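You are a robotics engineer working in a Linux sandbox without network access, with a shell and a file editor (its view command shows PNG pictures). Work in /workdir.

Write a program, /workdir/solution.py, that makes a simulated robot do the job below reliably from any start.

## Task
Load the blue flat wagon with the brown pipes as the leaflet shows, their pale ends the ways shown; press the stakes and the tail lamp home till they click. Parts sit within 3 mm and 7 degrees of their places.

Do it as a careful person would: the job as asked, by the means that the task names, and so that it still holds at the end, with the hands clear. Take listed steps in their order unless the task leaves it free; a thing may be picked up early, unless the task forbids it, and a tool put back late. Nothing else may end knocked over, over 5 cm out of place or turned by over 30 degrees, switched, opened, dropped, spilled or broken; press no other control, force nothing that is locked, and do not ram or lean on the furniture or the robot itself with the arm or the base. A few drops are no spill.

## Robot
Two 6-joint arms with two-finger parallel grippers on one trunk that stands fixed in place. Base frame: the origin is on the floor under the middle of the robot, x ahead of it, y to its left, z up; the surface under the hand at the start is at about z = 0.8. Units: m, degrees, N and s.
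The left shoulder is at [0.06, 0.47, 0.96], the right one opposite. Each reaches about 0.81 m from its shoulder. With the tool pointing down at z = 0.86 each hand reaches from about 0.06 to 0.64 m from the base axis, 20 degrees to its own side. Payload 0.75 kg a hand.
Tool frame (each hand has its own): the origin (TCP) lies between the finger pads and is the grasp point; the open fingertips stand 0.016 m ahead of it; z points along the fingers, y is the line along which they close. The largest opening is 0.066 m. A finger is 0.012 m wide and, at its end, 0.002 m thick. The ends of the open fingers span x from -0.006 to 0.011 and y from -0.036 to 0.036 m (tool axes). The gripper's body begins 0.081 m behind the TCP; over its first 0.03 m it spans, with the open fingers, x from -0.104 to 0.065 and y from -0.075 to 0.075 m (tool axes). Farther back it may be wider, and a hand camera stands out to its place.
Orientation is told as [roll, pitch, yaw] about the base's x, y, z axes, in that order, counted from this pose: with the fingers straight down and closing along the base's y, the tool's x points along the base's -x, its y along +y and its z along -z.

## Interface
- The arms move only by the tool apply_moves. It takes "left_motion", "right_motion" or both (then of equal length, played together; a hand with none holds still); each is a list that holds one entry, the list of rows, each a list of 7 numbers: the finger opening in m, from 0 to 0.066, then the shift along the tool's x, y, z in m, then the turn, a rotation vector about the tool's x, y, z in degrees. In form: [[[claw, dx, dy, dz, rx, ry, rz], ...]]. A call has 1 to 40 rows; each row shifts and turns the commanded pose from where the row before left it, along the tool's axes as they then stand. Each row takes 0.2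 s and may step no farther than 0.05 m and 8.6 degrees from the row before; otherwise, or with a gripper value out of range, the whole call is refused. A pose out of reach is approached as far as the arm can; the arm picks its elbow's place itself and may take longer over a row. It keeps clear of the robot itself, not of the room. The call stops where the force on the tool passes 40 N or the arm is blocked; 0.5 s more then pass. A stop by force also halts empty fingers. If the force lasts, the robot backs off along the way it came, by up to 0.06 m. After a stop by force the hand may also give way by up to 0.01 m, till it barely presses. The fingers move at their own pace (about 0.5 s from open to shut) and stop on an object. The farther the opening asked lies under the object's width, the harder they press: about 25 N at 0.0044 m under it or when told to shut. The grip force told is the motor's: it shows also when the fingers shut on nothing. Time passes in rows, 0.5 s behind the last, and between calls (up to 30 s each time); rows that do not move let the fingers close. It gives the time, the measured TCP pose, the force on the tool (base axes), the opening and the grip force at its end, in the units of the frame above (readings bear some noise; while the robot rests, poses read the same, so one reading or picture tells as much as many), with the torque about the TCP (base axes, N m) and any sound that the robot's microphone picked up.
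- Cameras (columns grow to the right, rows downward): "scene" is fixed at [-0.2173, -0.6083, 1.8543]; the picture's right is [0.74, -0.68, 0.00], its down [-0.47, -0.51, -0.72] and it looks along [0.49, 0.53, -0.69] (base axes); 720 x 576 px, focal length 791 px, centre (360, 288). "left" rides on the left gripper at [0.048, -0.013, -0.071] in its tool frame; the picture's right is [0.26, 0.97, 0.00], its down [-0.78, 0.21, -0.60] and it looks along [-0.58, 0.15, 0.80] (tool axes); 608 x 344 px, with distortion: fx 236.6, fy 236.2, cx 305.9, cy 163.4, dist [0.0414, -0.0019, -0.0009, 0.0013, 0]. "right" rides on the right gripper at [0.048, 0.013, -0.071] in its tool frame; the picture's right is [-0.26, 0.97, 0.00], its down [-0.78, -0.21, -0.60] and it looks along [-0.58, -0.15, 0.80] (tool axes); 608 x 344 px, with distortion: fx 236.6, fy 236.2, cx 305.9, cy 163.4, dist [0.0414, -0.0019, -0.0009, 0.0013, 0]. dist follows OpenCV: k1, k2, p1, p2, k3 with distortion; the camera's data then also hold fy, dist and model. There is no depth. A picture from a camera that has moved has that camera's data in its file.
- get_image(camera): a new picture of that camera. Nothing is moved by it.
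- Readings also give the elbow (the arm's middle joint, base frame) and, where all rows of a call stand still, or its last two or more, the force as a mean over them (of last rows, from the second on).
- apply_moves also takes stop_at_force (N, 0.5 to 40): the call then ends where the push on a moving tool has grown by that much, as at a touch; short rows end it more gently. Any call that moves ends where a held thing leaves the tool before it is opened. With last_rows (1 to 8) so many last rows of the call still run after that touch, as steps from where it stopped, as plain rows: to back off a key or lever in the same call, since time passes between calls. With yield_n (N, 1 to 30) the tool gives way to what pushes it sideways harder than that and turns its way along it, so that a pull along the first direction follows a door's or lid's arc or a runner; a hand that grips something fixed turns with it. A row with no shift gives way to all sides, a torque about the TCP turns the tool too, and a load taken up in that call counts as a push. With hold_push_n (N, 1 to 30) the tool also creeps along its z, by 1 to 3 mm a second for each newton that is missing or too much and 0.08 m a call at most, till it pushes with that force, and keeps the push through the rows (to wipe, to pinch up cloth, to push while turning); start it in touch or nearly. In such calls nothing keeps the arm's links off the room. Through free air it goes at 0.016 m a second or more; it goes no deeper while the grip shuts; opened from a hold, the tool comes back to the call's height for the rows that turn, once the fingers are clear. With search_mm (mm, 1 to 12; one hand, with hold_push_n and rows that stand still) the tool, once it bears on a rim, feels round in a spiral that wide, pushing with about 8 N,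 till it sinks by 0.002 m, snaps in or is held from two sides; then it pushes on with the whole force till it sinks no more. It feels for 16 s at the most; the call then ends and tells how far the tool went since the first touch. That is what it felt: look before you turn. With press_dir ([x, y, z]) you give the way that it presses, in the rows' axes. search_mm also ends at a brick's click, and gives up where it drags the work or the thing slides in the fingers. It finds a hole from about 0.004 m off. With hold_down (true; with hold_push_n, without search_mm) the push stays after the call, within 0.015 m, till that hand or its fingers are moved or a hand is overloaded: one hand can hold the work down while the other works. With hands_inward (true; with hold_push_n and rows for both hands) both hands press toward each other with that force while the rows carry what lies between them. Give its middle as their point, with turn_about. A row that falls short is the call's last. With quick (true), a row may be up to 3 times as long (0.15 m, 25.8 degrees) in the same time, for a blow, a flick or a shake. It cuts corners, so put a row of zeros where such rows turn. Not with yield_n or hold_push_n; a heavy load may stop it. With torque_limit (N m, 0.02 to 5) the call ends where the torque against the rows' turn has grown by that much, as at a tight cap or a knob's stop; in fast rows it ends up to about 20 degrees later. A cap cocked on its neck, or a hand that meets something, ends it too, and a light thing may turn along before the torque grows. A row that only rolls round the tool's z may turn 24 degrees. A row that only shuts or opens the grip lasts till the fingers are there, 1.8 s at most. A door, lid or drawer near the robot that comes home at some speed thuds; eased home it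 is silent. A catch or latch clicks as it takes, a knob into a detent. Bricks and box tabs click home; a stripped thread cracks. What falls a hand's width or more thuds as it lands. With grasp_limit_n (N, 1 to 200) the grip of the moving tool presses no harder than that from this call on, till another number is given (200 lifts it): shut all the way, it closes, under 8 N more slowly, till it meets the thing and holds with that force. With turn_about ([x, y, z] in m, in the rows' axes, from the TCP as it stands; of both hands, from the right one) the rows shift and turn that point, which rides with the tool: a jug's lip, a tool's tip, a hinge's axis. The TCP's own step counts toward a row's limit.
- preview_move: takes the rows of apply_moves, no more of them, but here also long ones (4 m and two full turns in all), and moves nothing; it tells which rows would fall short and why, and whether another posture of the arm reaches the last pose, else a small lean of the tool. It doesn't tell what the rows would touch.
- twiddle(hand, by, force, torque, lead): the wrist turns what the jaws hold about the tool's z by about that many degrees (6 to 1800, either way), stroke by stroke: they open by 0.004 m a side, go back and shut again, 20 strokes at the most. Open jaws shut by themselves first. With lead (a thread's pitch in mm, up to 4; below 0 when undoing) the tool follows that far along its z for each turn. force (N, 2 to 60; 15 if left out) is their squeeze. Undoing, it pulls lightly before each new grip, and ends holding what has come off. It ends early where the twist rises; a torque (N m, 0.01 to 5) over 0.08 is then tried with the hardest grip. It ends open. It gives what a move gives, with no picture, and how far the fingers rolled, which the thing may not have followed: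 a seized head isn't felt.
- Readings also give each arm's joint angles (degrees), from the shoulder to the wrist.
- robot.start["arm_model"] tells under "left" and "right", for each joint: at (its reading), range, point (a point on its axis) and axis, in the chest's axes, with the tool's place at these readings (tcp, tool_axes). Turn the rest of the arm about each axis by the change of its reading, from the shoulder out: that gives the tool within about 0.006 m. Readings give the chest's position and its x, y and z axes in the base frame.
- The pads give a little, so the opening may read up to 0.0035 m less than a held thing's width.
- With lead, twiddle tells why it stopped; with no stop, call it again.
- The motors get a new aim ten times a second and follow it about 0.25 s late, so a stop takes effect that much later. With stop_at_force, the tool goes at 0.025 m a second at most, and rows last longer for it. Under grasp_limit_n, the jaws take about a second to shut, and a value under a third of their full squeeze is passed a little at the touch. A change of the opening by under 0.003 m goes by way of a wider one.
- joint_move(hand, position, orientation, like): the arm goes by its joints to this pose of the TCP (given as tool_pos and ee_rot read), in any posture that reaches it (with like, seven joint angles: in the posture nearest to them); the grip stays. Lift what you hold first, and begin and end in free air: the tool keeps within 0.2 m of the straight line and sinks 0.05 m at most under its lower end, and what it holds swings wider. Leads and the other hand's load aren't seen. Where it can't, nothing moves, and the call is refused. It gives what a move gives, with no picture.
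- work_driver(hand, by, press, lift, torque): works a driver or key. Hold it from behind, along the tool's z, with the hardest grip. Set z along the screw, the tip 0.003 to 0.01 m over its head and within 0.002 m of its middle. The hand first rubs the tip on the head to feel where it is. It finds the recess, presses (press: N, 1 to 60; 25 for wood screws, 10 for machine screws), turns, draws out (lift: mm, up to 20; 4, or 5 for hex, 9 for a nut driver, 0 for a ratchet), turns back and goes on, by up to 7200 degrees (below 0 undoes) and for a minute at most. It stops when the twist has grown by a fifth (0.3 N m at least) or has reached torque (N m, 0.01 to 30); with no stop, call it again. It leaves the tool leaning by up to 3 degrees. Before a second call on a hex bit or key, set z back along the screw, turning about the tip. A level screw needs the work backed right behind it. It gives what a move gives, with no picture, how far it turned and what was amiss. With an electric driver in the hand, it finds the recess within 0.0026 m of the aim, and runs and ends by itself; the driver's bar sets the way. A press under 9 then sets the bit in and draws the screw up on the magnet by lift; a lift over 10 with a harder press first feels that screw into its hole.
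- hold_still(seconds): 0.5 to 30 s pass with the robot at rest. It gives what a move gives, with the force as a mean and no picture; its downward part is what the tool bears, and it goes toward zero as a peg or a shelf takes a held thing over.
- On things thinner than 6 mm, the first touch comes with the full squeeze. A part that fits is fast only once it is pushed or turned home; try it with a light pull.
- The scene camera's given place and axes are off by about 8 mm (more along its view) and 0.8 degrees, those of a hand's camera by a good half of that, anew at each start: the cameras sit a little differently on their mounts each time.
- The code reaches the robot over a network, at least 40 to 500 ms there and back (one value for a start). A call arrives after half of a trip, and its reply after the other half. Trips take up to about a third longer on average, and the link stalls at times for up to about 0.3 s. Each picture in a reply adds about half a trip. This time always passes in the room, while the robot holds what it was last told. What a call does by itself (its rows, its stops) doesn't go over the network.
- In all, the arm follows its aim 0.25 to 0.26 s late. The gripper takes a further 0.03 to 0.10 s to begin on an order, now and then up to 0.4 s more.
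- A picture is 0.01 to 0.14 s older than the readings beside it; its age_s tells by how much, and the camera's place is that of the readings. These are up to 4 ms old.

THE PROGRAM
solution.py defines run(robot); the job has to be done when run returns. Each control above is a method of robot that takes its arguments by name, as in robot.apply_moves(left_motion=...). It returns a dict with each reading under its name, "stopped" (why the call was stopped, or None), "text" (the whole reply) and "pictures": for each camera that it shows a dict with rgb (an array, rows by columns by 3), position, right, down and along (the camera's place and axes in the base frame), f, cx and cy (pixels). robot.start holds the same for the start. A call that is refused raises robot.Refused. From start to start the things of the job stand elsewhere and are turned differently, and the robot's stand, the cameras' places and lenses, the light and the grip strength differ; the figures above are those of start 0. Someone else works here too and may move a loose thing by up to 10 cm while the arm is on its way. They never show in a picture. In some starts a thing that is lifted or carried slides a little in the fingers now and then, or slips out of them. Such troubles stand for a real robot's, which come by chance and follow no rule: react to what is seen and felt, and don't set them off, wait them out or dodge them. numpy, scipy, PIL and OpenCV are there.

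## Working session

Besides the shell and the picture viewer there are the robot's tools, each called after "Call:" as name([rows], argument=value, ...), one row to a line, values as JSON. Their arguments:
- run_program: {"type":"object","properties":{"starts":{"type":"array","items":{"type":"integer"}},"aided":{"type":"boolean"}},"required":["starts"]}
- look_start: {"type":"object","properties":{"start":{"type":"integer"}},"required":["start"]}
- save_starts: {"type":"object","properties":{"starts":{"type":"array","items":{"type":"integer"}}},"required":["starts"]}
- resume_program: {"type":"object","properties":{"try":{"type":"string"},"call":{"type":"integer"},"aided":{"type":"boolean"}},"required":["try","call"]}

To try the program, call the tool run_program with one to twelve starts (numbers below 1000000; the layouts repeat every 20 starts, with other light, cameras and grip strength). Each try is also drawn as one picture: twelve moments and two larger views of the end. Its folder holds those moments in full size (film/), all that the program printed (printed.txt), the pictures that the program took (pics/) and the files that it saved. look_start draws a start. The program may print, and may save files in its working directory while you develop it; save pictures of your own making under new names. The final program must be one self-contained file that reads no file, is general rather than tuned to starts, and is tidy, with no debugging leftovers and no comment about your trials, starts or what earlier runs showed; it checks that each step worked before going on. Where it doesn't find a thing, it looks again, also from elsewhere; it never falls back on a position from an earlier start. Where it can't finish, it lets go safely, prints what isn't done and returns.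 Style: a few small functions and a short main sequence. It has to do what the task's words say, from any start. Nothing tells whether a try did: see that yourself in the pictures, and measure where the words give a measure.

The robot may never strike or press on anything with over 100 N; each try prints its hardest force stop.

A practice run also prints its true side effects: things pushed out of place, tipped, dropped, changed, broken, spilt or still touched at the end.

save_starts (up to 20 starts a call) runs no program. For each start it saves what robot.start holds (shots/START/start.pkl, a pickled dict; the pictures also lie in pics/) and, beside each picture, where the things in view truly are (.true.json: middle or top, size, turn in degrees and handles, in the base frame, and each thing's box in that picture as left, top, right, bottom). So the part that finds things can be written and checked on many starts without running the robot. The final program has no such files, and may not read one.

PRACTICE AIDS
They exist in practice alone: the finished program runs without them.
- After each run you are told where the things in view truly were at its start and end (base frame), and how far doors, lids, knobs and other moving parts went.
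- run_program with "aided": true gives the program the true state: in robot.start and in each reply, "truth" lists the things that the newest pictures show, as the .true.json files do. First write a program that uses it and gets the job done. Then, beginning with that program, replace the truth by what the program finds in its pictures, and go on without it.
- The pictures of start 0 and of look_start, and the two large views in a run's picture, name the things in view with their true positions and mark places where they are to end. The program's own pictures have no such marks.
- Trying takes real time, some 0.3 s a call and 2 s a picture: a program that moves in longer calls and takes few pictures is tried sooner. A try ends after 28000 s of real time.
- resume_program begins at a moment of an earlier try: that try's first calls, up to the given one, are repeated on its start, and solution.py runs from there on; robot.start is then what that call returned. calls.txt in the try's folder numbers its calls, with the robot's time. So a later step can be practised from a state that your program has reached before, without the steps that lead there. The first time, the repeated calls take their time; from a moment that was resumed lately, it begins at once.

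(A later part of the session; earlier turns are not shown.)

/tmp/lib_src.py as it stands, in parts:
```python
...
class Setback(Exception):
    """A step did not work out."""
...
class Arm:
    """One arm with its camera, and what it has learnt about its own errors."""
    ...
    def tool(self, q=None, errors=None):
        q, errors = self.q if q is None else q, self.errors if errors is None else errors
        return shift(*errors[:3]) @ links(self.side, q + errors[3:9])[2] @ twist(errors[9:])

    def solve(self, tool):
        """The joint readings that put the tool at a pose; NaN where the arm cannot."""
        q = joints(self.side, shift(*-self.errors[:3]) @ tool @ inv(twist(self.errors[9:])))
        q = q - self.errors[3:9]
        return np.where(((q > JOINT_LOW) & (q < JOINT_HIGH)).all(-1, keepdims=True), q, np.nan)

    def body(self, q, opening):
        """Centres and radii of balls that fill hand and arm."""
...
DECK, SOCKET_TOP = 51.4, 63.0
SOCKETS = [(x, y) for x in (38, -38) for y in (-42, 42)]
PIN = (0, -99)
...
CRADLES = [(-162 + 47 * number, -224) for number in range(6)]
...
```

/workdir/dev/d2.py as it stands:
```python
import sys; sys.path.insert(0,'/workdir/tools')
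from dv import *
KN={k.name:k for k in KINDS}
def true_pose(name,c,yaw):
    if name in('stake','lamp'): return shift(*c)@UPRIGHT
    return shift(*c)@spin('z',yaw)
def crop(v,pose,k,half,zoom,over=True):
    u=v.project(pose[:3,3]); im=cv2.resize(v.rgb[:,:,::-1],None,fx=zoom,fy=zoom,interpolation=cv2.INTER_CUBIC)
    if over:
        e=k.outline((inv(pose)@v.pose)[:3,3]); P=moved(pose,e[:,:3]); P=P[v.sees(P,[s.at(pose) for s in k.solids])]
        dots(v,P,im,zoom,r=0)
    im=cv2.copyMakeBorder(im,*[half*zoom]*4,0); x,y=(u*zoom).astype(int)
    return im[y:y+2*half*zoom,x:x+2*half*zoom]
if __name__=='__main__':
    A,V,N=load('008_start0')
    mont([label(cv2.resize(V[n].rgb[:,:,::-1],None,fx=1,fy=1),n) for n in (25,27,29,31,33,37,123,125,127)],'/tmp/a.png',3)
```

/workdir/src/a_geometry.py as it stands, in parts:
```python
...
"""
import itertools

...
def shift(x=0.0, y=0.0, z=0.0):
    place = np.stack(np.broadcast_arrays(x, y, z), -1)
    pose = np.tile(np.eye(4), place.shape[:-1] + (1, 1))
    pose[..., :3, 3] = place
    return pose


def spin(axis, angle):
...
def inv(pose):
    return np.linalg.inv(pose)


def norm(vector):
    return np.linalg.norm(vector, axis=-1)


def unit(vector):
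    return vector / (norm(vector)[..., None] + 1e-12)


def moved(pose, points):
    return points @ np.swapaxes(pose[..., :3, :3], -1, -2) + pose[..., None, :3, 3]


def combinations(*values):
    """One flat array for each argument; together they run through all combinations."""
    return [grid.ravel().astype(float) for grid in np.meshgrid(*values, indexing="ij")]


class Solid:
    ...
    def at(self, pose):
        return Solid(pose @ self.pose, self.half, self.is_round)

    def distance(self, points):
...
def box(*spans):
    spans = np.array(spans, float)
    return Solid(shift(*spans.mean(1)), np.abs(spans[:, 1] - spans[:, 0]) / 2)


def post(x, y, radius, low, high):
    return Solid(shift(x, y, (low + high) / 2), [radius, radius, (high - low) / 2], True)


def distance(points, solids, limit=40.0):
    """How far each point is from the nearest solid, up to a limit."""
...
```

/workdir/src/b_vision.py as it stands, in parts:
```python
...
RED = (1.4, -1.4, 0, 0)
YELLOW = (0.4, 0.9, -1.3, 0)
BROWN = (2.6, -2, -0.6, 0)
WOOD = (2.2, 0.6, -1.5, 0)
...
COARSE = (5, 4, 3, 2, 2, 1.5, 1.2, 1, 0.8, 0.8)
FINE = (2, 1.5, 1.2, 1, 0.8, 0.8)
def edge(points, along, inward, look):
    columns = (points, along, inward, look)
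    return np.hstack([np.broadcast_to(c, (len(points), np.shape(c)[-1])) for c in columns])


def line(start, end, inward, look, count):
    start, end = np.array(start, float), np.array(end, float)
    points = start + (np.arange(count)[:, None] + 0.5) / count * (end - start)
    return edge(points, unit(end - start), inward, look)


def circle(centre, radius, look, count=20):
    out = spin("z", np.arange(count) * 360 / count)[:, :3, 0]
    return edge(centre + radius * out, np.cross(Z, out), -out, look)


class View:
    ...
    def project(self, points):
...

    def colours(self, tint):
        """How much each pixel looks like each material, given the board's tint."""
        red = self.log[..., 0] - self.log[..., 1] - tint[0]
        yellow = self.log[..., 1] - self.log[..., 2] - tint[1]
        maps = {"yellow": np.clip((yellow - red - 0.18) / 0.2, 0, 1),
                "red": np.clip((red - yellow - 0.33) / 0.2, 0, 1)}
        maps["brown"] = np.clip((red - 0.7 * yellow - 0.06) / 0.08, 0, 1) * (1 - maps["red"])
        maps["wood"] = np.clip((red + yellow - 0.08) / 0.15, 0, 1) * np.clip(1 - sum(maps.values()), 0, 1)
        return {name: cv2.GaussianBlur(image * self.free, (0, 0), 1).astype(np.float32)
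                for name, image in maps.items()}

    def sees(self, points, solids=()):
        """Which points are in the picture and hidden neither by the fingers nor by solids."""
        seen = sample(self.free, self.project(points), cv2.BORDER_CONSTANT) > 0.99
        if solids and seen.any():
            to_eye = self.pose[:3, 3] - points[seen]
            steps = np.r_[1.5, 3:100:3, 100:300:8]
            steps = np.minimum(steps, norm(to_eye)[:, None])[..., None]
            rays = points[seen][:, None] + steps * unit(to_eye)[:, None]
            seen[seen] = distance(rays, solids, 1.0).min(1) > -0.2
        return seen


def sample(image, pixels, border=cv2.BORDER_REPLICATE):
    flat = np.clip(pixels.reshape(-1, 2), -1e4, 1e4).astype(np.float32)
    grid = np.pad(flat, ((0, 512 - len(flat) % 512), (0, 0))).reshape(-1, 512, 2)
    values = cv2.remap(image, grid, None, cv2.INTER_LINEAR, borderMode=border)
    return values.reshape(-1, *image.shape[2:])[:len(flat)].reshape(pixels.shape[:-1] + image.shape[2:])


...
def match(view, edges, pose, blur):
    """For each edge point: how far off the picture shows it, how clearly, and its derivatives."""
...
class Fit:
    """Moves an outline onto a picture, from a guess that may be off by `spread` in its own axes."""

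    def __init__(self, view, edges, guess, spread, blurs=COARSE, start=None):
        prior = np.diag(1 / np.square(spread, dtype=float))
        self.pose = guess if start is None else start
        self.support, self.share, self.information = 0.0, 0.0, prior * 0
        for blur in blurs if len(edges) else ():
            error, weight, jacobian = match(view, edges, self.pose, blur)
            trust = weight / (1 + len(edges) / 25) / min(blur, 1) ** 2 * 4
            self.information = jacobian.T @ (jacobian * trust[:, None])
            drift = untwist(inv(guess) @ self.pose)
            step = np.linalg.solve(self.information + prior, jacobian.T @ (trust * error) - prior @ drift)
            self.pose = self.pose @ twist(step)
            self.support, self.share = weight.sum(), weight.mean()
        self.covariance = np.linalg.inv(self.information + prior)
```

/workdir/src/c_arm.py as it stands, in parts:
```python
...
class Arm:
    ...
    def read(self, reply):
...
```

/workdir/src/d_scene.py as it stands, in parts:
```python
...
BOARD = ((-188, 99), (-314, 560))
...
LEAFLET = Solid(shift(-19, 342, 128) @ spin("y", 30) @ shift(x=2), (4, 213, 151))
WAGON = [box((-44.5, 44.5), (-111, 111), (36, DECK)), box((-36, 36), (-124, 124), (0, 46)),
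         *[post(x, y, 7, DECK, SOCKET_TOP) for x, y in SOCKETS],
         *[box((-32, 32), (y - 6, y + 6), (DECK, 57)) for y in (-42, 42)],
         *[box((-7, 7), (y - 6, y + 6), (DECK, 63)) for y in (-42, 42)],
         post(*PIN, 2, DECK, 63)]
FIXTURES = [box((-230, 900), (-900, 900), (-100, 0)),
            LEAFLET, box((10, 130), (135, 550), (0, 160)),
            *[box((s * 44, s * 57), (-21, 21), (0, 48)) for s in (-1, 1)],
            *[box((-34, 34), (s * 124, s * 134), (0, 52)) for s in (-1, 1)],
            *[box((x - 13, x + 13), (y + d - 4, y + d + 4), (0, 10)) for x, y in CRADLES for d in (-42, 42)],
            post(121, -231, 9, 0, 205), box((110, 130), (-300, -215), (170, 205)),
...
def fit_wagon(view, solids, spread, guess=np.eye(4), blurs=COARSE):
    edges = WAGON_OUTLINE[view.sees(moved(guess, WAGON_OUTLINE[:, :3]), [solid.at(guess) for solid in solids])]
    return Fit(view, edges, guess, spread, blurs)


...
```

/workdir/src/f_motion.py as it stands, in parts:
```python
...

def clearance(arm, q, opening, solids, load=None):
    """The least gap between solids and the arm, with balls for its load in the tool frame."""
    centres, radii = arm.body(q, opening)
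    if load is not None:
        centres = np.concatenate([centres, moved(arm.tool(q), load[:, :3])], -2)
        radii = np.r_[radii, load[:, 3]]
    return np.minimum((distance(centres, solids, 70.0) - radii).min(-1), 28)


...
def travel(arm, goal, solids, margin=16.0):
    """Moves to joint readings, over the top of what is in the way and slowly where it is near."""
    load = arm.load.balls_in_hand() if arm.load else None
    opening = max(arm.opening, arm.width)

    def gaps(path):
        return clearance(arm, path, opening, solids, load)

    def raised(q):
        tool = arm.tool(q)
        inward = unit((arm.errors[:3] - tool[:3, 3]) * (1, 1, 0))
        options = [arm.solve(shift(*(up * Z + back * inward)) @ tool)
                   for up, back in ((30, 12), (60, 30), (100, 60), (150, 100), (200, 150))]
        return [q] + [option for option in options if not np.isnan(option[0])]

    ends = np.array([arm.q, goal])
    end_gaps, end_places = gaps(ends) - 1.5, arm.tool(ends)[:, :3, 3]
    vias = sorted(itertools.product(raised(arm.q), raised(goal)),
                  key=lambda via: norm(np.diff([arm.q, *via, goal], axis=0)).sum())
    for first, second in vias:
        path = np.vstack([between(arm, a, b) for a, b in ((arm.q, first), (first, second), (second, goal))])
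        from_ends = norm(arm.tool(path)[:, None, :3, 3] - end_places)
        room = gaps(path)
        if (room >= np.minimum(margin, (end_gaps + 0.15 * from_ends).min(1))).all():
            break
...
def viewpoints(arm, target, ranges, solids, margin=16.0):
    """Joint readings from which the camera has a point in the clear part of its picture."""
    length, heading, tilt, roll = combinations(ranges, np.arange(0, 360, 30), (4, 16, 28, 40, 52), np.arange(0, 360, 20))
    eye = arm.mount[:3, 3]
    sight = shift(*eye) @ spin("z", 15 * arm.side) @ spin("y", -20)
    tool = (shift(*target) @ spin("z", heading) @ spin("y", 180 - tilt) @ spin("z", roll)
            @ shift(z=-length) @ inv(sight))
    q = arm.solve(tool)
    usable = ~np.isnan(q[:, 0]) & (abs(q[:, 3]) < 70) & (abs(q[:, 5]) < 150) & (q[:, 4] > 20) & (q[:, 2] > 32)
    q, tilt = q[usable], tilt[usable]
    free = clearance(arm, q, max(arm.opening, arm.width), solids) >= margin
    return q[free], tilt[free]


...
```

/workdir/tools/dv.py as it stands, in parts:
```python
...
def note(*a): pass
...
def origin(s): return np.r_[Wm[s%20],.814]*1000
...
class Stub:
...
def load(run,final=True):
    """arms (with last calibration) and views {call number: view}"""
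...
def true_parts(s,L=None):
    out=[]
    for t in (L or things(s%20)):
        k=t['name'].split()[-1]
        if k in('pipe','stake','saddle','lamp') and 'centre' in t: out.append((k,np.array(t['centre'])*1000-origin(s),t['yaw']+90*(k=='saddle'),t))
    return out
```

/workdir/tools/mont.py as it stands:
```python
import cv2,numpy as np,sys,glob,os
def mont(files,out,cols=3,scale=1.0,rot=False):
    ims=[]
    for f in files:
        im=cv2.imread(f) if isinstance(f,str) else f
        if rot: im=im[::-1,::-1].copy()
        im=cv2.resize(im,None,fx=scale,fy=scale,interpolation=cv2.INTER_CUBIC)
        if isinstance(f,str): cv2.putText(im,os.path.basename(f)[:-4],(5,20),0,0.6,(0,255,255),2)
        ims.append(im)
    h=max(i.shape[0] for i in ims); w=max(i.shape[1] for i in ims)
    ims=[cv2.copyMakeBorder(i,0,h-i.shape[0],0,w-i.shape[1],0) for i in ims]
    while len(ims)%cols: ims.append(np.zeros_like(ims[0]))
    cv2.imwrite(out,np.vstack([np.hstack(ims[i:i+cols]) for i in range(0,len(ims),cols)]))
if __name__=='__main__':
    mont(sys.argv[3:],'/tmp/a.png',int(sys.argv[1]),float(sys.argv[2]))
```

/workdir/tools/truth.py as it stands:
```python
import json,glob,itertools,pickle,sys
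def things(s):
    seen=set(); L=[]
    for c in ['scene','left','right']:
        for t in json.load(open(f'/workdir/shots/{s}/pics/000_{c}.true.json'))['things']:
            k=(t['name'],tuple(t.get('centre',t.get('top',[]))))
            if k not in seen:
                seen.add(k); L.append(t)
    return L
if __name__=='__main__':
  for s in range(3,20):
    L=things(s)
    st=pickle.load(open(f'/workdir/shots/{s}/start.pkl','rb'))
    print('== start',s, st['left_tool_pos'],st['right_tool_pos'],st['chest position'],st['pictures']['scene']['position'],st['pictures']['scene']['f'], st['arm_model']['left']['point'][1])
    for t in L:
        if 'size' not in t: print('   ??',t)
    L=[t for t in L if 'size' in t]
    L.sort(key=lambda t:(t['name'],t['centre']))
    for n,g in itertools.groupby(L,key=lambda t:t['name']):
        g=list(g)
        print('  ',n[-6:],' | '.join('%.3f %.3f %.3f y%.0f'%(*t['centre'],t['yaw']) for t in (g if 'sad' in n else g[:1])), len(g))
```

View /tmp/a.png

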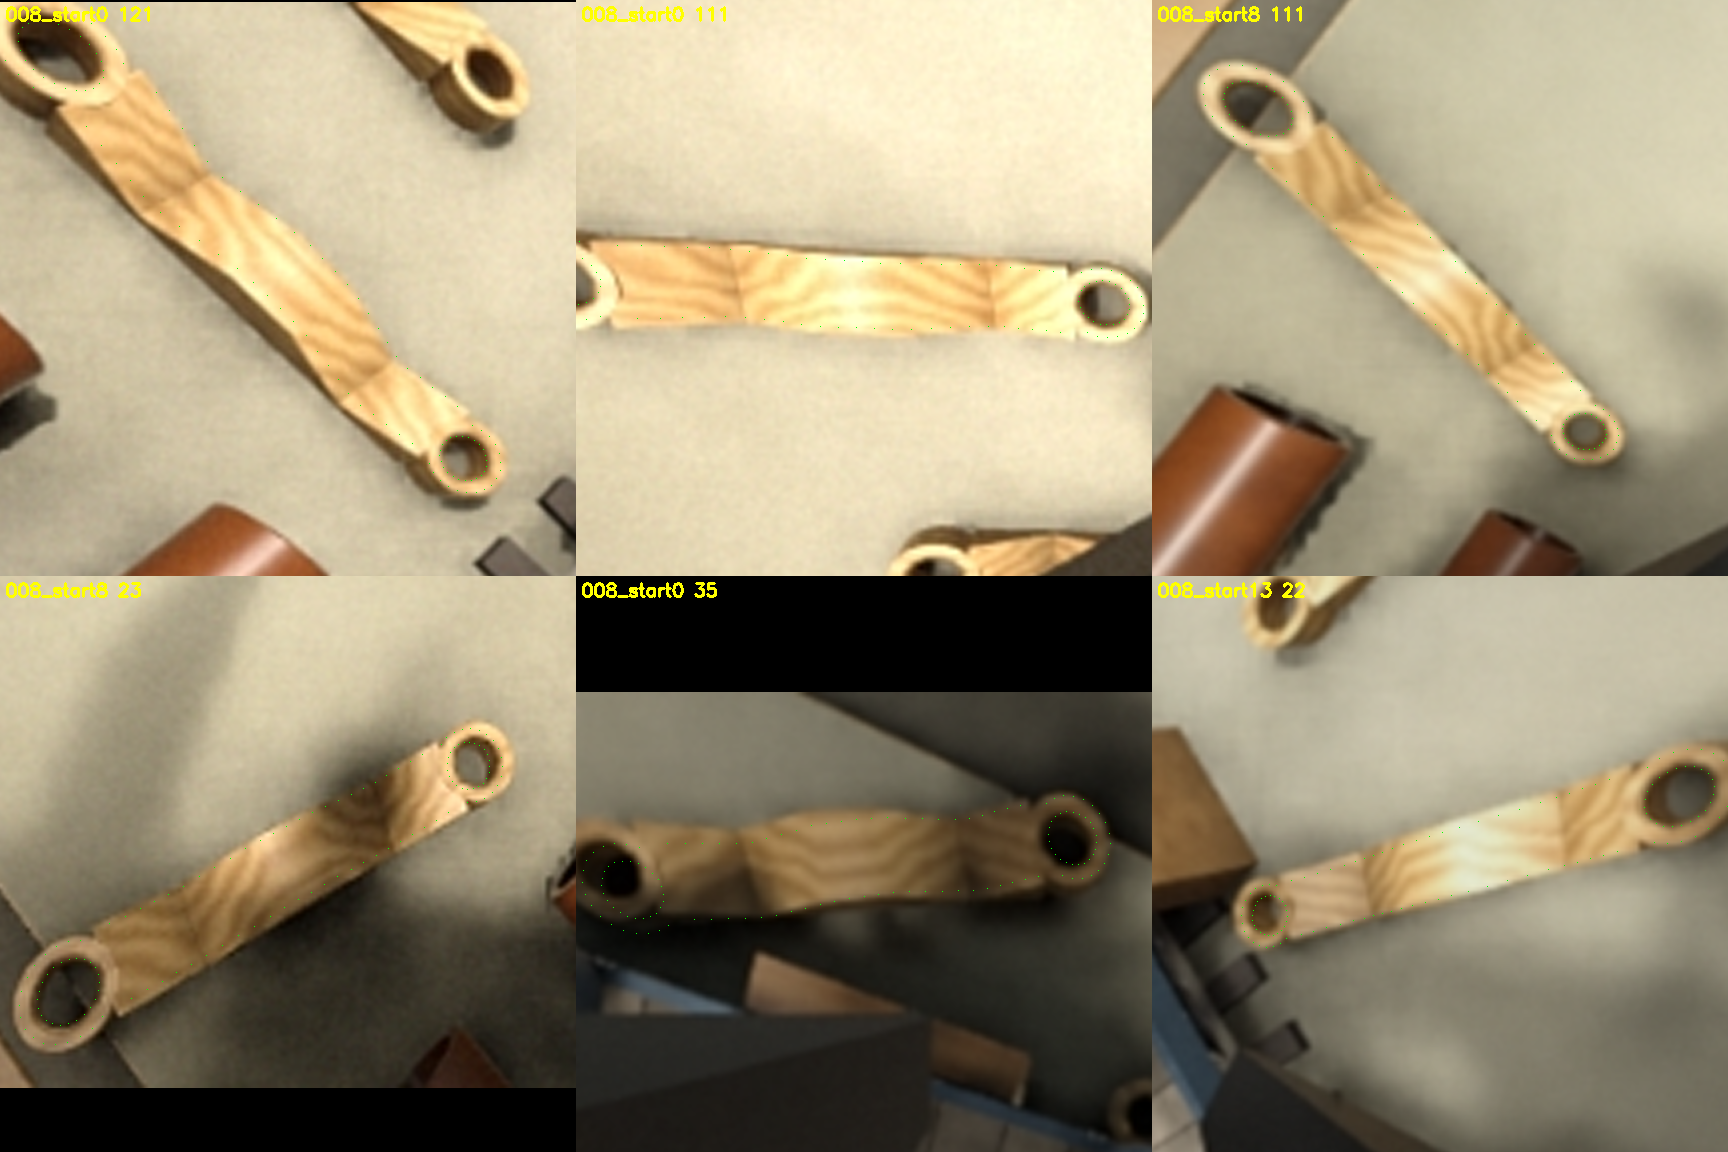

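```bash
cd /workdir && python - <<'E'
import re
p='src/b_vision.py'; s=open(p).read()
a=s.index('    def colours(self, tint):'); b=s.index('    def sees(self')
s=s[:a]+s[b:]
s=s.replace('''    """Moves an outline onto a picture, from a guess that may be off by `spread` in its own axes."""

    def __init__(self, view, edges, guess, spread, blurs=COARSE, start=None):
        prior = np.diag(1 / np.square(spread, dtype=float))
        self.pose = guess if start is None else start
        self.support, self.share, self.information = 0.0, 0.0, prior * 0
        for blur in blurs if len(edges) else ():
            error, weight, jacobian = match(view, edges, self.pose, blur)
            trust = weight / (1 + len(edges) / 25) / min(blur, 1) ** 2 * 4
''','''    """Moves outlines onto pictures, from a guess that may be off by `spread` in its own axes."""

    def __init__(self, sights, guess, spread, blurs=COARSE, start=None):
        prior = np.diag(1 / np.square(spread, dtype=float))
        sights = [(view, edges) for view, edges in sights if len(edges)]
        self.pose = guess if start is None else start
        self.support, self.share, self.information = 0.0, 0.0, prior * 0
        for blur in blurs if sights else ():
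            matches = [match(view, edges, self.pose, blur) for view, edges in sights]
            error, weight, jacobian = map(np.concatenate, zip(*matches))
            trust = weight / (1 + len(weight) / 25) / min(blur, 1) ** 2 * 4
''')
s+='''
class ColourMap:
    """How much each pixel of a view looks like each material, and how far its ray goes."""

    def __init__(self, view, tint, solids):
        self.view = view
        red = view.log[..., 0] - view.log[..., 1] - tint[0]
        yellow = view.log[..., 1] - view.log[..., 2] - tint[1]
        maps = {"yellow": np.clip((yellow - red - 0.18) / 0.2, 0, 1),
                "red": np.clip((red - yellow - 0.33) / 0.2, 0, 1)}
        maps["brown"] = np.clip((red - 0.7 * yellow - 0.06) / 0.08, 0, 1) * (1 - maps["red"])
        maps["wood"] = np.clip((red + yellow - 0.08) / 0.15, 0, 1) * np.clip(1 - sum(maps.values()), 0, 1)
        self.maps = {name: cv2.GaussianBlur(np.uint8(255 * image), (0, 0), 1) for name, image in maps.items()}
        lens, (rows, columns) = view.lens, view.free.shape
        matrix = np.array([(lens["f"], 0, lens["cx"]), (0, lens["fy"], lens["cy"]), (0, 0, 1)])
        pixels = np.stack(np.meshgrid(np.arange(1.5, columns, 4), np.arange(1.5, rows, 4)), -1)
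        flat = cv2.undistortPoints(pixels.reshape(-1, 1, 2), matrix, np.array(lens["dist"]))[:, 0]
        rays, depth = unit(np.c_[flat, np.ones(len(flat))]) @ view.pose[:3, :3].T, np.zeros(len(flat))
        for _ in range(24):
            depth += distance(view.pose[:3, 3] + depth[:, None] * rays, solids, 50.0)
        self.depth = view.free * cv2.resize(depth.reshape(pixels.shape[:2]).astype(np.float32), (columns, rows))

    def clearness(self, points, pixels):
        span = norm(points - self.view.pose[:3, 3])
        return (span < sample(self.depth, pixels) * 1.02) * np.minimum(200 / span, 1.2) ** 3

    def erase(self, centres, radii):
        sizes = self.view.lens["f"] * (radii + 1.5) / np.maximum((centres - self.view.pose[:3, 3]) @ self.view.pose[:3, 2], 50)
        for pixel, size in zip(np.clip(self.view.project(centres), -3e3, 3e3), sizes):
            for image in self.maps.values():
                cv2.circle(image, np.int32(pixel).tolist(), int(size) + 1, 0, -1)


def evidence(maps, colour, points):
    """How much points have a colour in the pictures that show them."""
    total, weights = 0.0, 0.06
    for colours in maps:
        pixels = colours.view.project(points)
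        weight = colours.clearness(points, pixels)
        total, weights = total + weight * sample(colours.maps[colour], pixels) / 255, weights + weight
    return total / weights

'''
open(p,'w').write(s)
for p in('src/c_arm.py','src/d_scene.py'):
    s=open(p).read(); s=s.replace('Fit(view, edges,','Fit([(view, edges)],'); open(p,'w').write(s)
E
cat > src/e_parts.py <<'E'

# ---------------------------------------------------------------- the parts (long axis: x)

UPRIGHT = spin("y", -90)
ROLLS, HALF_TURN = spin("x", np.arange(0, 360, 12)), spin("z", np.array([0, 180]))
# The top of half a saddle, as x and z from its middle: hump, groove and shoulder.
SADDLE_TOP = np.array([(0, 6), (5, 6), (19, -1.5), (31, 4.5)])
SADDLE_SIDE, RING_TOP, RING_RADIUS, RING_HOLE = 6.5, 2.5, 7.2, 4.3


def rod(radius, start, end):
    return post(0, 0, radius, start, end).at(spin("y", 90))


def rod_outline(eye, radius, start, end, look, ends=(-1, 1), spacing=3.0):
    """The silhouette of a cylinder round the x axis."""
    facing = np.degrees(np.arctan2(eye[2], eye[1]))
    grazing = np.degrees(np.arccos(min(radius / (norm(eye[1:]) + 1e-9), 1)))
    edges = [line(start * X + radius * out, end * X + radius * out, -out, look, int((end - start) / spacing))
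             for out in spin("x", facing + np.array([-grazing, grazing]))[:, :3, 1]]
    for side in ends:
        out = spin("x", np.arange(0, 360, 15))[:, :3, 1]
        rim = (start if side < 0 else end) * X + radius * out
        on_silhouette = (((eye - rim) * out).sum(1) > 0) != (side * (eye - rim)[:, 0] > 0)
        edges.append(edge(rim, np.cross(X, out), -out - side * X, look)[on_silhouette])
    return np.vstack(edges)


def stake_outline(eye):
    return np.vstack([rod_outline(eye, 3.8, -39, 39, YELLOW, (), 2),
                      rod_outline(eye, 3.4, -39.8, 39.8, YELLOW, spacing=100)])


def pipe_outline(eye):
    return np.vstack([rod_outline(eye, 10.5, -75, 60, BROWN, (-1,), 4),
                      rod_outline(eye, 12.6, 62, 75, WOOD, (1,))])


def lamp_outline(eye):
    return np.vstack([rod_outline(eye, 6.7, -12, -5, RED, spacing=1.5),
                      rod_outline(eye, 6.7, 4, 9, RED, spacing=1.5)])


def saddle_outline(eye):
    edges = []
    for end, s in itertools.product((-1, 1), repeat=2):
        profile = SADDLE_TOP if s * eye[1] < SADDLE_SIDE else [(0, -6), (31, -6)]
        edges += [line((end * x0, SADDLE_SIDE * s, z0), (end * x1, SADDLE_SIDE * s, z1), -s * Y, WOOD,
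                       int((x1 - x0) / 2.4)) for (x0, z0), (x1, z1) in zip(profile, profile[1:])]
    for x in (-38, 38):
        rim = circle((x, 0, RING_TOP), RING_RADIUS, WOOD, 24)
        rim[((eye - rim[:, :3]) * rim[:, 6:9]).sum(1) < 0, 2] = -6
        edges += [rim[abs(rim[:, 0]) > 34], circle((x, 0, RING_TOP - 0.6), RING_HOLE, np.negative(WOOD), 24)]
    return np.vstack(edges)


def marks(colour, weight, xs, ys=0, zs=0):
    """Points of a part that have a colour, or with a weight below zero have not."""
    return colour, weight, np.stack(combinations(xs, ys, zs), -1)


def balls(xs, radius):
    return np.stack(combinations(xs, 0, 0, radius), -1)


def holds(places, leans, depths):
    """Poses of a part in the tool frame, with one of its places between the pads."""
    place, lean, depth = combinations(places, leans, depths)
    return shift(3.5, 0, depth) @ spin("y", lean) @ shift(x=-place)


@dataclass(eq=False)
class Kind:
    name: str
    count: int
    width: float
    solids: list
    balls: np.ndarray
    outline: object
    colours: list
    rests: list          # how it stands or lies on a level place, the usual way first
    turns: np.ndarray    # the turns that leave it as it is
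    holds: np.ndarray


STAKE = Kind("stake", 4, 8, [rod(4, -40, 40)], balls(np.linspace(-36, 36, 13), 4), stake_outline,
             [marks("yellow", 1, range(-24, 37, 10)), marks("yellow", -0.5, (-10, 20), (-9, 9))],
             [shift(z=40) @ UPRIGHT, shift(z=4)], (HALF_TURN[:, None] @ ROLLS).reshape(-1, 4, 4),
             holds(28, np.arange(34, 147, 7), (8, 14)))
PIPE = Kind("pipe", 6, 21, [rod(10.5, -75, 62), rod(12.7, 62, 75)],
            np.vstack([balls(np.linspace(-66, 54, 13), 10.5), balls(65, 13)]), pipe_outline,
            [marks("brown", 0.8, range(-68, 58, 18), (-5, 5)), marks("brown", -0.5, (-55, -20, 20, 50), (-18, 18)),
             marks("brown", -0.3, (-84, 71)), marks("wood", 0.2, 69, (-6, 0, 6)), marks("wood", -0.15, -82, (-6, 0, 6))],
            [shift(z=16), shift(z=11.5)], ROLLS,
            holds((-66, -58, -25, 0, 25, 50), np.r_[-60:61:10, 120:241:10], 8))
SADDLE = Kind("saddle", 4, 13, [box((-31, 31), (-6.5, 6.5), (-6, -1.5)), box((-9, 9), (-6.5, 6.5), (-6, 4)),
                                *[post(x, 0, 7, -6, RING_TOP) for x in (-38, 38)]],
              balls(np.linspace(-39, 39, 11), 6), saddle_outline,
              [marks("wood", 0.8, range(-28, 29, 8), (-3, 3), 1), marks("wood", 0.2, (-38, 38), (-5.5, 5.5), 1),
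               marks("wood", -0.6, (-30, -10, 10, 30), (-14, 14)), marks("wood", -0.3, (-52, 52))],
              [shift(z=6)], HALF_TURN, holds(0, np.arange(120, 241, 5), (11.5, 13, 14.5)))
LAMP = Kind("lamp", 1, 14, [rod(7, -12, 9), rod(3, 9, 12)], balls((-5, 4), 7), lamp_outline,
            [marks("red", 1, (7, 9), (-3, 3), (-3, 3)), marks("red", -0.6, 8, (-13, 13), (-13, 13))],
            [shift(z=12) @ UPRIGHT, shift(z=7)], ROLLS, holds(3, np.arange(34, 147, 7), (9, 12)))
KINDS = (STAKE, PIPE, SADDLE, LAMP)


@dataclass(eq=False)
class Part:
    kind: Kind
    pose: np.ndarray

    def solids(self):
        return [solid.at(self.pose) for solid in self.kind.solids]

    def balls(self):
        return np.c_[moved(self.pose, self.kind.balls[:, :3]), self.kind.balls[:, 3]]

    def edges(self, view, solids, frame):
        """Its outline as a view shows it, in the axes of a frame, and the share that is not hidden."""
        edges = self.kind.outline((inv(self.pose) @ view.pose)[:3, 3])
        seen = view.sees(moved(self.pose, edges[:, :3]), solids + self.solids())
        edges, inside = edges[seen], inv(frame) @ self.pose
        edges[:, :3] = moved(inside, edges[:, :3])
        edges[:, 3:9] = (edges[:, 3:9].reshape(-1, 3) @ inside[:3, :3].T).reshape(-1, 6)
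        return edges, seen.mean()


def fit_part(views, part, frame, spread, solids, blurs=COARSE):
    """Fits a part whose pose is as doubtful as `spread` in the axes of `frame`."""
    inside, pose = inv(frame) @ part.pose, frame
    for schedule in (blurs, FINE):
        edges, seen = zip(*[Part(part.kind, pose @ inside).edges(view, solids, pose) for view in views])
        fit = Fit(zip(views, edges), frame, spread, schedule, pose)
        pose = fit.pose
    fit.pose, fit.seen = pose @ inside, max(seen)
    return fit


def likeness(maps, kind, poses):
    return sum(weight * evidence(maps, colour, moved(poses, points)).mean(-1)
               for colour, weight, points in kind.colours)


def board_tint(views):
    """The board's colour in one camera, from its brightest and greyest pixels."""
    points = np.stack(combinations(*[np.arange(*span, 8) for span in BOARD], 0), -1)
    colour = np.vstack([sample(view.log, view.project(points[view.sees(points, WAGON + [LEAFLET])]))
                        for view in views])
    tint = -np.diff(colour[colour.sum(1) > np.median(colour.sum(1))], axis=1)
    return np.median(tint[tint.sum(1) < np.percentile(tint.sum(1), 60)], 0)


def candidates(maps, kind, ground):
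    """Poses on points of the ground where the colours suit a kind of part, and a bonus for usual ones."""
    colour, _, points = kind.colours[0]
    poses, bonus = [], []
    for rest in kind.rests:
        places = ground[evidence(maps, colour, ground + moved(rest, points).mean(0) * Z) > 0.3]
        yaws = np.zeros(1) if rest[2, 0] > 0.5 else np.arange(0, 180 if kind is SADDLE else 360, 5)
        found = (shift(*places.T)[:, None] @ spin("z", yaws) @ rest).reshape(-1, 4, 4)
        for point in points[[2, -3]]:
            found = found[evidence(maps, colour, moved(found, point[None])[:, 0]) > 0.15]
        poses.append(found)
        bonus.append(np.full(len(found), 0.15 * (rest[2, 0] > 0.5)))
    return np.concatenate(poses), np.concatenate(bonus)


def search_parts(maps, kind, count, ground, solids):
    """Up to `count` parts of a kind that stand or lie on the given ground."""
    (poses, bonus), parts = candidates(maps, kind, ground), []
    for _ in range(count + 4):
        scores = likeness(maps, kind, poses) + bonus
        poses, bonus, scores = (values[scores > 0.4] for values in (poses, bonus, scores))
        if len(parts) == count or not len(poses):
            break
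        part = Part(kind, poses[scores.argmax()])
        centres = part.balls()[:, :3]
        best = sorted(maps, key=lambda colours: -colours.clearness(centres, colours.view.project(centres)).sum())
        fit = fit_part([colours.view for colours in best[:3]], part, shift(*part.pose[:3, 3]),
                       (4, 4, 1, 1, 1, 5), solids + [solid for other in parts for solid in other.solids()])
        note("found", kind.name, fit.pose[:3, 3], fit.pose[:3, 0], scores.max(), fit.share, fit.seen)  # DBG
        if fit.share > 0.3:
            part.pose = fit.pose
            parts.append(part)
            for colours in maps:
                colours.erase(part.balls()[:, :3], part.balls()[:, 3])
        apart = distance(poses[:, :3, 3], part.solids()) > 5
        poses, bonus = poses[apart], bonus[apart]
    return parts

E
sed -i 's/^import itertools$/import itertools\nfrom dataclasses import dataclass/' src/a_geometry.py
cat > dev/d1.py <<'E'
import sys; sys.path.insert(0,'/workdir/tools')
import dv
from dv import *
for run in sys.argv[1:]:
    s=int(run.split('start')[1]); A,V,N=load(run); TP=true_parts(s); t0=time.time()
    tint={h:board_tint([v for v in V.values() if v.arm==h]) for h in A if any(v.arm==h for v in V.values())}
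    maps=[ColourMap(v,tint[v.arm],WAGON+FIXTURES) for v in V.values()]; t1=time.time()
    ground=np.stack(combinations(np.arange(-195, 150, 3), np.arange(-330, 560, 3), 0), -1)
    ground=ground[distance(ground+5*Z,WAGON+FIXTURES)>0]
    def nt(kind,name,p,ax,*r):
        c=min([t for t in TP if t[0]==name],key=lambda t:norm(t[1]-p)); e=p-c[1]
        dy=(np.degrees(np.arctan2(ax[1],ax[0]))-c[2]+90)%(180 if name=='saddle' else 360)-90 if name in('pipe','saddle') else np.degrees(np.arccos(ax[2]))
        print('   ',name,e.round(1),'%.1f score %.2f share %.2f seen %.2f'%(dy,*r))
    dv.note=nt
    for k in KINDS: search_parts(maps,k,k.count+1,ground,WAGON+FIXTURES)
    print(run,len(maps),'%.1f %.1f'%(t1-t0,time.time()-t1))
E
python dev/d1.py 008_start0 008_start13
```

```text
    stake [-0.   1.1  0. ] 0.4 score 0.95 share 0.59 seen 0.94
    stake [-0.   1.1 -0.4] 0.5 score 0.93 share 0.60 seen 0.90
    stake [-0.   1.9  0.4] 0.9 score 0.90 share 0.60 seen 0.93
    stake [-0.5 -0.7  0. ] 2.1 score 0.89 share 0.46 seen 0.88
    pipe [0.5 0.6 0.3] 0.1 score 0.84 share 0.68 seen 1.00
    pipe [ 0.2  0.5 -0.1] 0.0 score 0.82 share 0.68 seen 0.88
    pipe [0.4 0.5 0.3] 0.2 score 0.82 share 0.68 seen 1.00
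    pipe [0.2 0.9 0.2] 0.2 score 0.79 share 0.67 seen 1.00
    pipe [0.5 0.7 0.5] 0.1 score 0.78 share 0.68 seen 1.00
    pipe [ 0.3  0.5 -0.3] -0.0 score 0.77 share 0.66 seen 1.00
    saddle [0.4 1.8 1.5] 0.1 score 0.93 share 0.55 seen 1.00
    saddle [0.6 1.1 2.1] 0.3 score 0.93 share 0.54 seen 1.00
    saddle [0.7 1.4 2.4] -0.2 score 0.89 share 0.60 seen 1.00
    saddle [0.3 1.  1.7] 0.2 score 0.85 share 0.60 seen 1.00
    lamp [0.  1.3 1.3] 0.6 score 1.04 share 0.61 seen 0.68
008_start0 29 3.1 8.6
    stake [-0.   1.6 -0.7] 0.7 score 0.96 share 0.55 seen 0.94
    stake [ 0.8  0.3 -1.3] 1.4 score 0.94 share 0.43 seen 0.97
    stake [ 1.3 -0.4  0.2] 2.7 score 0.88 share 0.47 seen 0.96
    stake [1.7 2.2 0.2] 1.3 score 0.74 share 0.42 seen 0.89
    pipe [-0.2  1.6  1.4] 0.3 score 0.94 share 0.64 seen 1.00
    pipe [-1.7  0.5 -0.5] -0.3 score 0.88 share 0.67 seen 1.00
    pipe [-1.1  0.4 -0.2] 0.0 score 0.87 share 0.70 seen 1.00
    pipe [-1.3  0.5 -0.2] -0.1 score 0.83 share 0.68 seen 1.00
    pipe [-0.7  0.1  1. ] 0.0 score 0.78 share 0.66 seen 1.00
    pipe [-0.2  0.6 -0.9] 0.7 score 0.73 share 0.62 seen 0.93
    saddle [0.2 0.9 0.7] -0.1 score 0.95 share 0.67 seen 1.00
    saddle [-0.2  1.5  2.4] 0.1 score 0.89 share 0.60 seen 1.00
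    saddle [0.5 1.3 2.5] 0.4 score 0.88 share 0.62 seen 1.00
    saddle [0.  1.1 0.8] -0.0 score 0.81 share 0.65 seen 1.00
    lamp [ 0.9  1.7 -0.1] 0.8 score 0.97 share 0.46 seen 0.81
008_start13 30 3.0 7.8
```

```bash
cd /workdir && cat > dev/d5.py <<'E'
import sys; sys.path.insert(0,'/workdir/tools')
import dv
from dv import *
C=[]
for run in ('008_start0','008_start8','008_start11','008_start13'):
    s=int(run.split('start')[1]); A,V,N=load(run); TP=true_parts(s)
    for v in list(V.values())[3:]:
        for name,c,yaw,t in TP:
            if name!='saddle': continue
            pose=shift(*(c+(0,1,0)))@spin('z',yaw)
            if norm(v.pose[:3,3]-c)<250 and v.sees(moved(pose,SADDLE.balls[:,:3]),WAGON+FIXTURES).all(): C.append((v,pose))
print(len(C))
def outline(p,eye):
    side,rt,R,r,hx,hz,gz,sz,rx,sx=p; top=[(0,hz),(hx,hz),(19,gz),(sx,sz)]; edges=[]
    for end,s in itertools.product((-1,1),repeat=2):
        profile=top if s*eye[1]<6.5 else [(0,-6),(31,-6)]
        edges+=[line((end*x0,side*s,z0),(end*x1,side*s,z1),-s*Y,WOOD,n) for (x0,z0),(x1,z1),n in zip(profile,profile[1:],(2,6,5) if len(profile)>2 else (13,))]
    for x in(-1,1):
        rim=circle((x*rx,0,rt),R,WOOD,24); ref=circle((x*38,0,3),7,WOOD,24); rim[((eye-ref[:,:3])*ref[:,6:9]).sum(1)<0,2]=-6
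        edges+=[rim[abs(ref[:,0])>34],circle((x*rx,0,rt-.5),r,np.negative(WOOD),24)]
    return np.vstack(edges)
p=np.array([6.5,3.5,7.2,4.3,5,6,-1.5,4.5,38,31.]); P=[c[1] for c in C]
for it in range(12):
    H=np.diag([.1]*4+[3]+[.1]*4+[100.]); g=np.zeros(10); sh=[]
    for i,(v,pose) in enumerate(C):
        eye=(inv(P[i])@v.pose)[:3,3]; e=outline(p,eye)
        f=Fit([(v,e)],pose,(2,2,.6,.4,.4,1),(1.5,1,.8),P[i]); P[i]=f.pose
        err,w,J=match(v,e,f.pose,1.0); sh.append(w.mean())
        D=np.stack([((outline(p+.01*d,eye)-e)[:,:3]*100*J[:,:3]).sum(1) for d in np.eye(10)],1)
        W=w[:,None]; Hp=J.T@(J*W)+np.diag(1/np.square([2,2,.6,.4,.4,1])); B=D.T@(J*W)
        H+=D.T@(D*W)-B@np.linalg.solve(Hp,B.T); g+=D.T@(w*err)
    p+=np.linalg.solve(H,g)
    if it%3==2: print(p,np.mean(sh),np.mean([(inv(c[1])@q)[2,3] for c,q in zip(C,P)]))
E
python dev/d5.py; python dev/d1.py 008_start8 008_start11 | awk '{printf "%s;", $0} END {print ""}' | sed 's/  */ /g; s/score/s/g; s/share/sh/g'
```

```text
43
[ 7.25  0.19  7.83  3.88  5.13  0.65 -9.44 -0.47 38.78 31.  ] 0.6818495181928513 0.06903752974218105
[  7.32  -0.51   7.84   3.88   5.28  -0.15 -10.25  -1.36  38.9   31.  ] 0.6846087399283157 0.07440858473623634
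[  7.36  -0.91   7.85   3.89   5.35  -0.64 -10.74  -1.91  38.97  31.  ] 0.6857605714929599 0.07835030799277574
[  7.39  -1.23   7.86   3.9    5.41  -1.02 -11.12  -2.34  39.03  31.  ] 0.6870673309229659 0.08366689389275618
 stake [0.6 0.8 0.6] 0.9 s 0.94 sh 0.55 seen 0.98; stake [-0.3 0.4 0.7] 1.1 s 0.89 sh 0.56 seen 0.95; stake [-0.7 2.2 1.1] 0.8 s 0.84 sh 0.61 seen 0.97; stake [-1.3 2. -0.6] 0.2 s 0.77 sh 0.51 seen 0.88; pipe [ 0.1 0.4 -0.3] -0.0 s 0.86 sh 0.68 seen 1.00; pipe [0.1 0.6 0.7] -0.2 s 0.85 sh 0.70 seen 0.93; pipe [0.4 0.2 0. ] -0.1 s 0.85 sh 0.70 seen 1.00; pipe [0. 0.8 0.5] 0.0 s 0.85 sh 0.70 seen 0.68; pipe [-0.2 0.5 0.2] -0.1 s 0.85 sh 0.67 seen 0.91; pipe [0.3 0.4 0.7] -0.2 s 0.83 sh 0.69 seen 1.00; saddle [-0. 1.2 1.9] 0.1 s 0.93 sh 0.58 seen 1.00; saddle [-0.6 0.4 1.9] -0.4 s 0.91 sh 0.59 seen 1.00; saddle [-0.6 0.8 3.2] 0.4 s 0.88 sh 0.60 seen 1.00; saddle [-0.5 0.5 3.4] 0.3 s 0.79 sh 0.62 seen 1.00; lamp [-1.3 1.3 0.2] 0.7 s 1.01 sh 0.69 seen 0.61;008_start8 30 3.5 10.9; stake [0.7 1.3 1.2] 0.7 s 0.97 sh 0.60 seen 0.89; stake [0.5 1.3 0.4] 0.5 s 0.83 sh 0.56 seen 0.90; stake [ 1.5 -2.4 -2.1] 1.9 s 0.81 sh 0.44 seen 0.89; stake [0.2 1.5 0.5] 1.4 s 0.68 sh 0.56 seen 0.89; pipe [-0.2 0.7 0.2] -0.1 s 0.78 sh 0.67 seen 1.00; pipe [-0.5 0.8 0.3] -0.3 s 0.74 sh 0.67 seen 0.80; pipe [-0.3 0.6 0. ] 0.3 s 0.73 sh 0.68 seen 1.00; pipe [ 0.4 0.2 -0. ] 0.1 s 0.69 sh 0.71 seen 0.86; pipe [0.3 0. 0.1] 0.1 s 0.69 sh 0.69 seen 0.86; pipe [-0.1 -0.6 1. ] -0.1 s 0.63 sh 0.67 seen 0.93; saddle [0.1 1.1 2.6] 0.1 s 0.88 sh 0.58 seen 1.00; saddle [-0.1 1. 2.8] 0.1 s 0.85 sh 0.66 seen 1.00; saddle [0.1 1.1 2.6] 0.0 s 0.82 sh 0.62 seen 1.00; saddle [0.3 1.1 2.1] -0.4 s 0.66 sh 0.57 seen 1.00; lamp [0.8 1.4 1.3] 0.9 s 1.03 sh 0.61 seen 0.81; lamp [ 272.8 -302.7 -0.3] 0.0 s 0.45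 sh 0.15 seen 0.69;008_start11 17 1.8 5.9;
```

```bash
cd /workdir && python - <<'E'
p='src/e_parts.py'; s=open(p).read()
s=s.replace("6.5, 2.5, 7.2, 4.3","7.1, 3.0, 7.5, 4.1").replace('''"saddle", 4, 13, [box((-31, 31), (-6.5, 6.5), (-6, -1.5)), box((-9, 9), (-6.5, 6.5), (-6, 4)),''','''"saddle", 4, 14, [box((-31, 31), (-7, 7), (-6, -1.5)), box((-9, 9), (-7, 7), (-6, 4)),''')
open(p,'w').write(s)
p='src/f_motion.py'; s=open(p).read()
s=s.replace('''def clearance(arm, q, opening, solids, load=None):
    """The least gap between solids and the arm, with balls for its load in the tool frame."""
    centres, radii = arm.body(q, opening)
    if load is not None:
        centres = np.concatenate([centres, moved(arm.tool(q), load[:, :3])], -2)
        radii = np.r_[radii, load[:, 3]]
    return np.minimum((distance(centres, solids, 70.0) - radii).min(-1), 28)
''','''def clearance(arm, q, solids):
    """The least gap between solids and the arm with what it holds."""
    centres, radii = arm.body(q, max(arm.opening, arm.width))
    if arm.load:
        load = arm.load.balls()
        centres = np.concatenate([centres, moved(arm.tool(q), load[:, :3])], -2)
        radii = np.r_[radii, load[:, 3]]
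    return np.minimum((distance(centres, solids, 70.0) - radii).min(-1), 28)
''')
s=s.replace('''    load = arm.load.balls_in_hand() if arm.load else None
    opening = max(arm.opening, arm.width)

    def gaps(path):
        return clearance(arm, path, opening, solids, load)

''','')
s=s.replace("gaps(ends)","clearance(arm, ends, solids)").replace("gaps(path)","clearance(arm, path, solids)").replace("clearance(arm, q, max(arm.opening, arm.width), solids)","clearance(arm, q, solids)")
open(p,'w').write(s)
E
cat > src/g_plan.py <<'E'

# ---------------------------------------------------------------- choosing how to hold a part

OUT_OF_REACH = 1e3


@dataclass(eq=False)
class Spot:
    """Where a part is or is to go, and how far it rises straight up from there to come free."""
    pose: np.ndarray
    rise: float
    is_home: bool = False


def hold_costs(arm, kind):
    """What speaks against each hold: the part far off balance, hidden from the camera or near the palm."""
    palm = arm.balls[arm.balls[:, 4] == 0]
    gap = (distance(moved(inv(kind.holds), palm[:, :3]), kind.solids, 60.0) - palm[:, 3]).min(1)
    pads = inv(kind.holds) @ (3.5, 0, 8, 1)
    sight = moved(kind.holds, kind.balls[[0, -1], :3]) - arm.mount[:3, 3]
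    bearing = np.degrees(np.arctan2(-sight[..., 0], sight[..., 2]))
    hidden = np.clip(abs(bearing - 13) - 8, 0, 12).min(1) * (kind is STAKE)
    return OUT_OF_REACH * (gap < 4) + 0.03 * abs(pads[:, 0]) * (kind is PIPE) + 0.3 * abs(pads[:, 2]) + 0.5 * hidden


def reach_costs(arm, kind, spot, solids):
    """For each hold, how awkward the spot is to reach, and the part's best pose there."""
    poses = spot.pose @ kind.turns
    tools = poses[:, None] @ inv(kind.holds)
    q = arm.solve(np.stack([tools, tools @ shift(z=-15), tools @ shift(z=-32), shift(z=spot.rise) @ tools]))
    usable = ~np.isnan(q).any((0, 3)) & (tools[..., 2, 2] < -0.3)
    q = q[:, usable]
    centres, radii = arm.body(q, kind.width + (6 if spot.is_home else 10))
    gaps = distance(centres, solids, 60.0) - radii
    gaps -= np.clip(np.r_[10 - arm.balls[:, 2], np.full(11, 200)] / 30, 0, 8)
    bend, wrist = q[..., 2].max(0), q[..., 4].min(0)
    costs = np.full(usable.shape, OUT_OF_REACH)
    costs[usable] = (OUT_OF_REACH * (gaps.min((0, 2)) < 0.3) + np.exp(-np.clip(gaps, 0, 20) / 2).sum(2).max(0) / 2
                     + np.square(np.maximum(bend - 130, 0) / 15) + np.square(np.maximum(30 - wrist, 0) / 12)
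                     + np.square(q[0, :, 3] / 70) + np.square(q[0, :, 5] / 150)
                     + np.square(np.degrees(np.arccos(-tools[usable][:, 2, 2])) / 45))
    return costs.min(0), poses[costs.argmin(0)]


@dataclass(eq=False)
class Move:
    cost: float
    arm: Arm
    part: Part
    hold: np.ndarray
    source: Spot
    target: Spot


def best_move(arms, part, sources, targets):
    """The cheapest way for one arm, from each arm's reach at both spots."""
    moves = []
    for arm, (source, (pick, picks)), (target, (place, places)) in zip(arms, sources, targets):
        costs = pick + place + hold_costs(arm, part.kind)
        best = costs.argmin()
        moves.append(Move(costs[best], arm, part, part.kind.holds[best], Spot(picks[best], source.rise),
                          Spot(places[best], target.rise, target.is_home)))
    return min(moves, key=lambda move: move.cost)


def layovers(kind, solids):
    """Free places on the board where a part can be put down and taken up anew."""
    if kind is PIPE:
        poses = (shift(*np.transpose(CRADLES), 16)[:, None] @ spin("z", np.array([90, -90]))).reshape(-1, 4, 4)
    else:
        x, y, yaw = combinations((-135, -100), (-90, -30, 30), (0, 45, 90, 135) if kind is SADDLE else 0)
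        poses = shift(x, y) @ spin("z", yaw) @ kind.rests[0]
    others = [solid for solid in solids if solid.pose[2, 3] + solid.extent[2] > 10.5]
    gaps = (distance(moved(poses, kind.balls[:, :3]), others) - kind.balls[:, 3]).min(1)
    return [Spot(pose, 20) for pose in poses[gaps > (4 if kind is PIPE else 10)]] if kind is not STAKE else []


def plan(arms, parts, home, solids_without):
    """The best first move that takes one of the parts home, directly or by way of a layover."""
    kind = parts[0].kind

    def reaches(spot, part):
        return [(spot, reach_costs(arm, kind, spot, solids_without(part))) for arm in arms]

    at_home = reaches(home, None)
    at_parts = [reaches(Spot(part.pose, 25), part) for part in parts]
    options = [(move.cost, move) for part, at_part in zip(parts, at_parts)
               for move in [best_move(arms, part, at_part, at_home)]]
    if min(cost for cost, _ in options) > 12:
        for part, at_part in zip(parts, at_parts):
            for spot in layovers(kind, solids_without(part)):
                at_spot = reaches(spot, part)
                first = best_move(arms, part, at_part, at_spot)
                options.append((first.cost + best_move(arms, part, at_spot, at_home).cost + 2, first))
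    cost, move = min(options, key=lambda option: option[0])
    if cost >= OUT_OF_REACH:
        raise Setback(f"no {kind.name} can be brought to its place")
    return move


def leaflet():
    """The leaflet's steps: the kind of part and where it goes."""
    steps = [(STAKE, Spot(shift(x, y, DECK + 40) @ UPRIGHT, 20, True)) for x, y in SOCKETS]
    for layer, pale_way in enumerate((-90, 90, -90)):
        height = 65 + 27 * layer
        steps += [(PIPE, Spot(shift(x, 0, height) @ spin("z", pale_way), 150 - height, True)) for x in (19, -19)]
        if layer < 2:
            steps += [(SADDLE, Spot(shift(0, y, height + 16.5), 128 - height, True)) for y in (-42, 42)]
    return steps + [(LAMP, Spot(shift(*PIN, DECK + 13) @ UPRIGHT, 20, True))]

E
cat > dev/p1.py <<'E'
import sys; sys.path.insert(0,'/workdir/tools'); sys.path.insert(0,'/workdir/dev')
from d2 import *
for s in map(int,sys.argv[1:]):
    arms=[Arm(Stub(s),h) for h in('left','right')]
    for a in arms: a.errors[:3]=a.shoulder-origin(s)
    parts=[Part(KN[n],true_pose(n,c,y)) for n,c,y,t in true_parts(s)]; done=[]; t0=time.time(); L=[]
    sol=lambda p: FIXTURES+WAGON+[x for o in parts+done if o is not p for x in o.solids()]
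    for kind,home in leaflet():
        for k in range(3):
            ps=[p for p in parts if p.kind is kind]
            if not ps: L.append(kind.name+' missing'); break
            try: m=plan(arms,ps,home,sol)
            except Setback as e: L.append(kind.name+' FAIL'); done.append(Part(kind,home.pose)); break
            tl=lambda sp: np.degrees(np.arccos(-(sp.pose@inv(m.hold))[2,2]))
            L.append('%s%s %s %.0f s%.0f t%.0f/%.0f'%(kind.name[:2],'' if m.target.is_home else '~',m.arm.name[0],m.cost,(inv(m.hold)@(3.5,0,8,1))[0],tl(m.source),tl(m.target)))
            m.part.pose=m.target.pose
            if m.target.is_home: parts.remove(m.part); done.append(m.part); break
    print(s,'%.0fs'%(time.time()-t0),' | '.join(L))
E
python dev/p1.py 0 3 8 11
```

```text
0 18s st l 0 s28 t21/21 | st l 0 s28 t7/7 | st l 0 s28 t7/7 | st l 0 s28 t0/0 | pi l 5 s25 t31/20 | pi l 4 s-66 t16/16 | sa l 3 s-2 t15/15 | sa l 3 s-1 t10/10 | pi r 4 s-66 t23/31 | pi r 3 s0 t20/41 | saddle FAIL | saddle FAIL | pi r 4 s0 t40/46 | pi r 3 s0 t32/46 | la~ l 0 s7 t0/0 | la r 1 s4 t21/21
3 16s st l 0 s28 t14/14 | st l 0 s34 t0/0 | st l 0 s28 t0/0 | st l 0 s28 t0/0 | pi l 3 s0 t26/16 | pi l 3 s-66 t10/16 | sa l 3 s-1 t5/5 | sa l 3 s-1 t10/10 | pi r 4 s-66 t23/23 | pi r 2 s0 t20/31 | sa l 3 s-2 t15/15 | saddle FAIL | pi r 3 s0 t20/41 | pi r 4 s0 t31/41 | la l 4 s4 t42/42
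8 22s st l 0 s28 t14/14 | st l 0 s28 t7/7 | st l 0 s28 t0/0 | st l 0 s28 t0/0 | pi l 2 s0 t12/12 | pi l 2 s0 t16/16 | sa l 3 s-1 t10/10 | sa l 3 s0 t0/0 | pi l 2 s0 t16/16 | pi l 3 s-0 t31/23 | saddle FAIL | saddle FAIL | pi~ r 2 s0 t26/10 | pi l 1 s0 t10/10 | pi~ r 3 s0 t38/30 | pi l 1 s0 t10/16 | la l 3 s4 t35/35
11 30s st l 5 s28 t42/42 | st l 3 s28 t35/35 | st l 1 s28 t28/28 | st l 0 s28 t14/14 | pipe FAIL | pi l 5 s-66 t26/16 | sa l 5 s-4 t40/40 | sa l 4 s-3 t25/25 | pipe FAIL | pi~ r 1 s0 t0/0 | pi l 3 s0 t38/38 | sa l 6 s-4 t40/40 | sa l 4 s-3 t25/25 | pi l 7 s-58 t31/41 | pi~ r 1 s0 t12/0 | pi l 3 s0 t38/32 | la~ l 0 s7 t0/0 | la r 2 s4 t42/42
```

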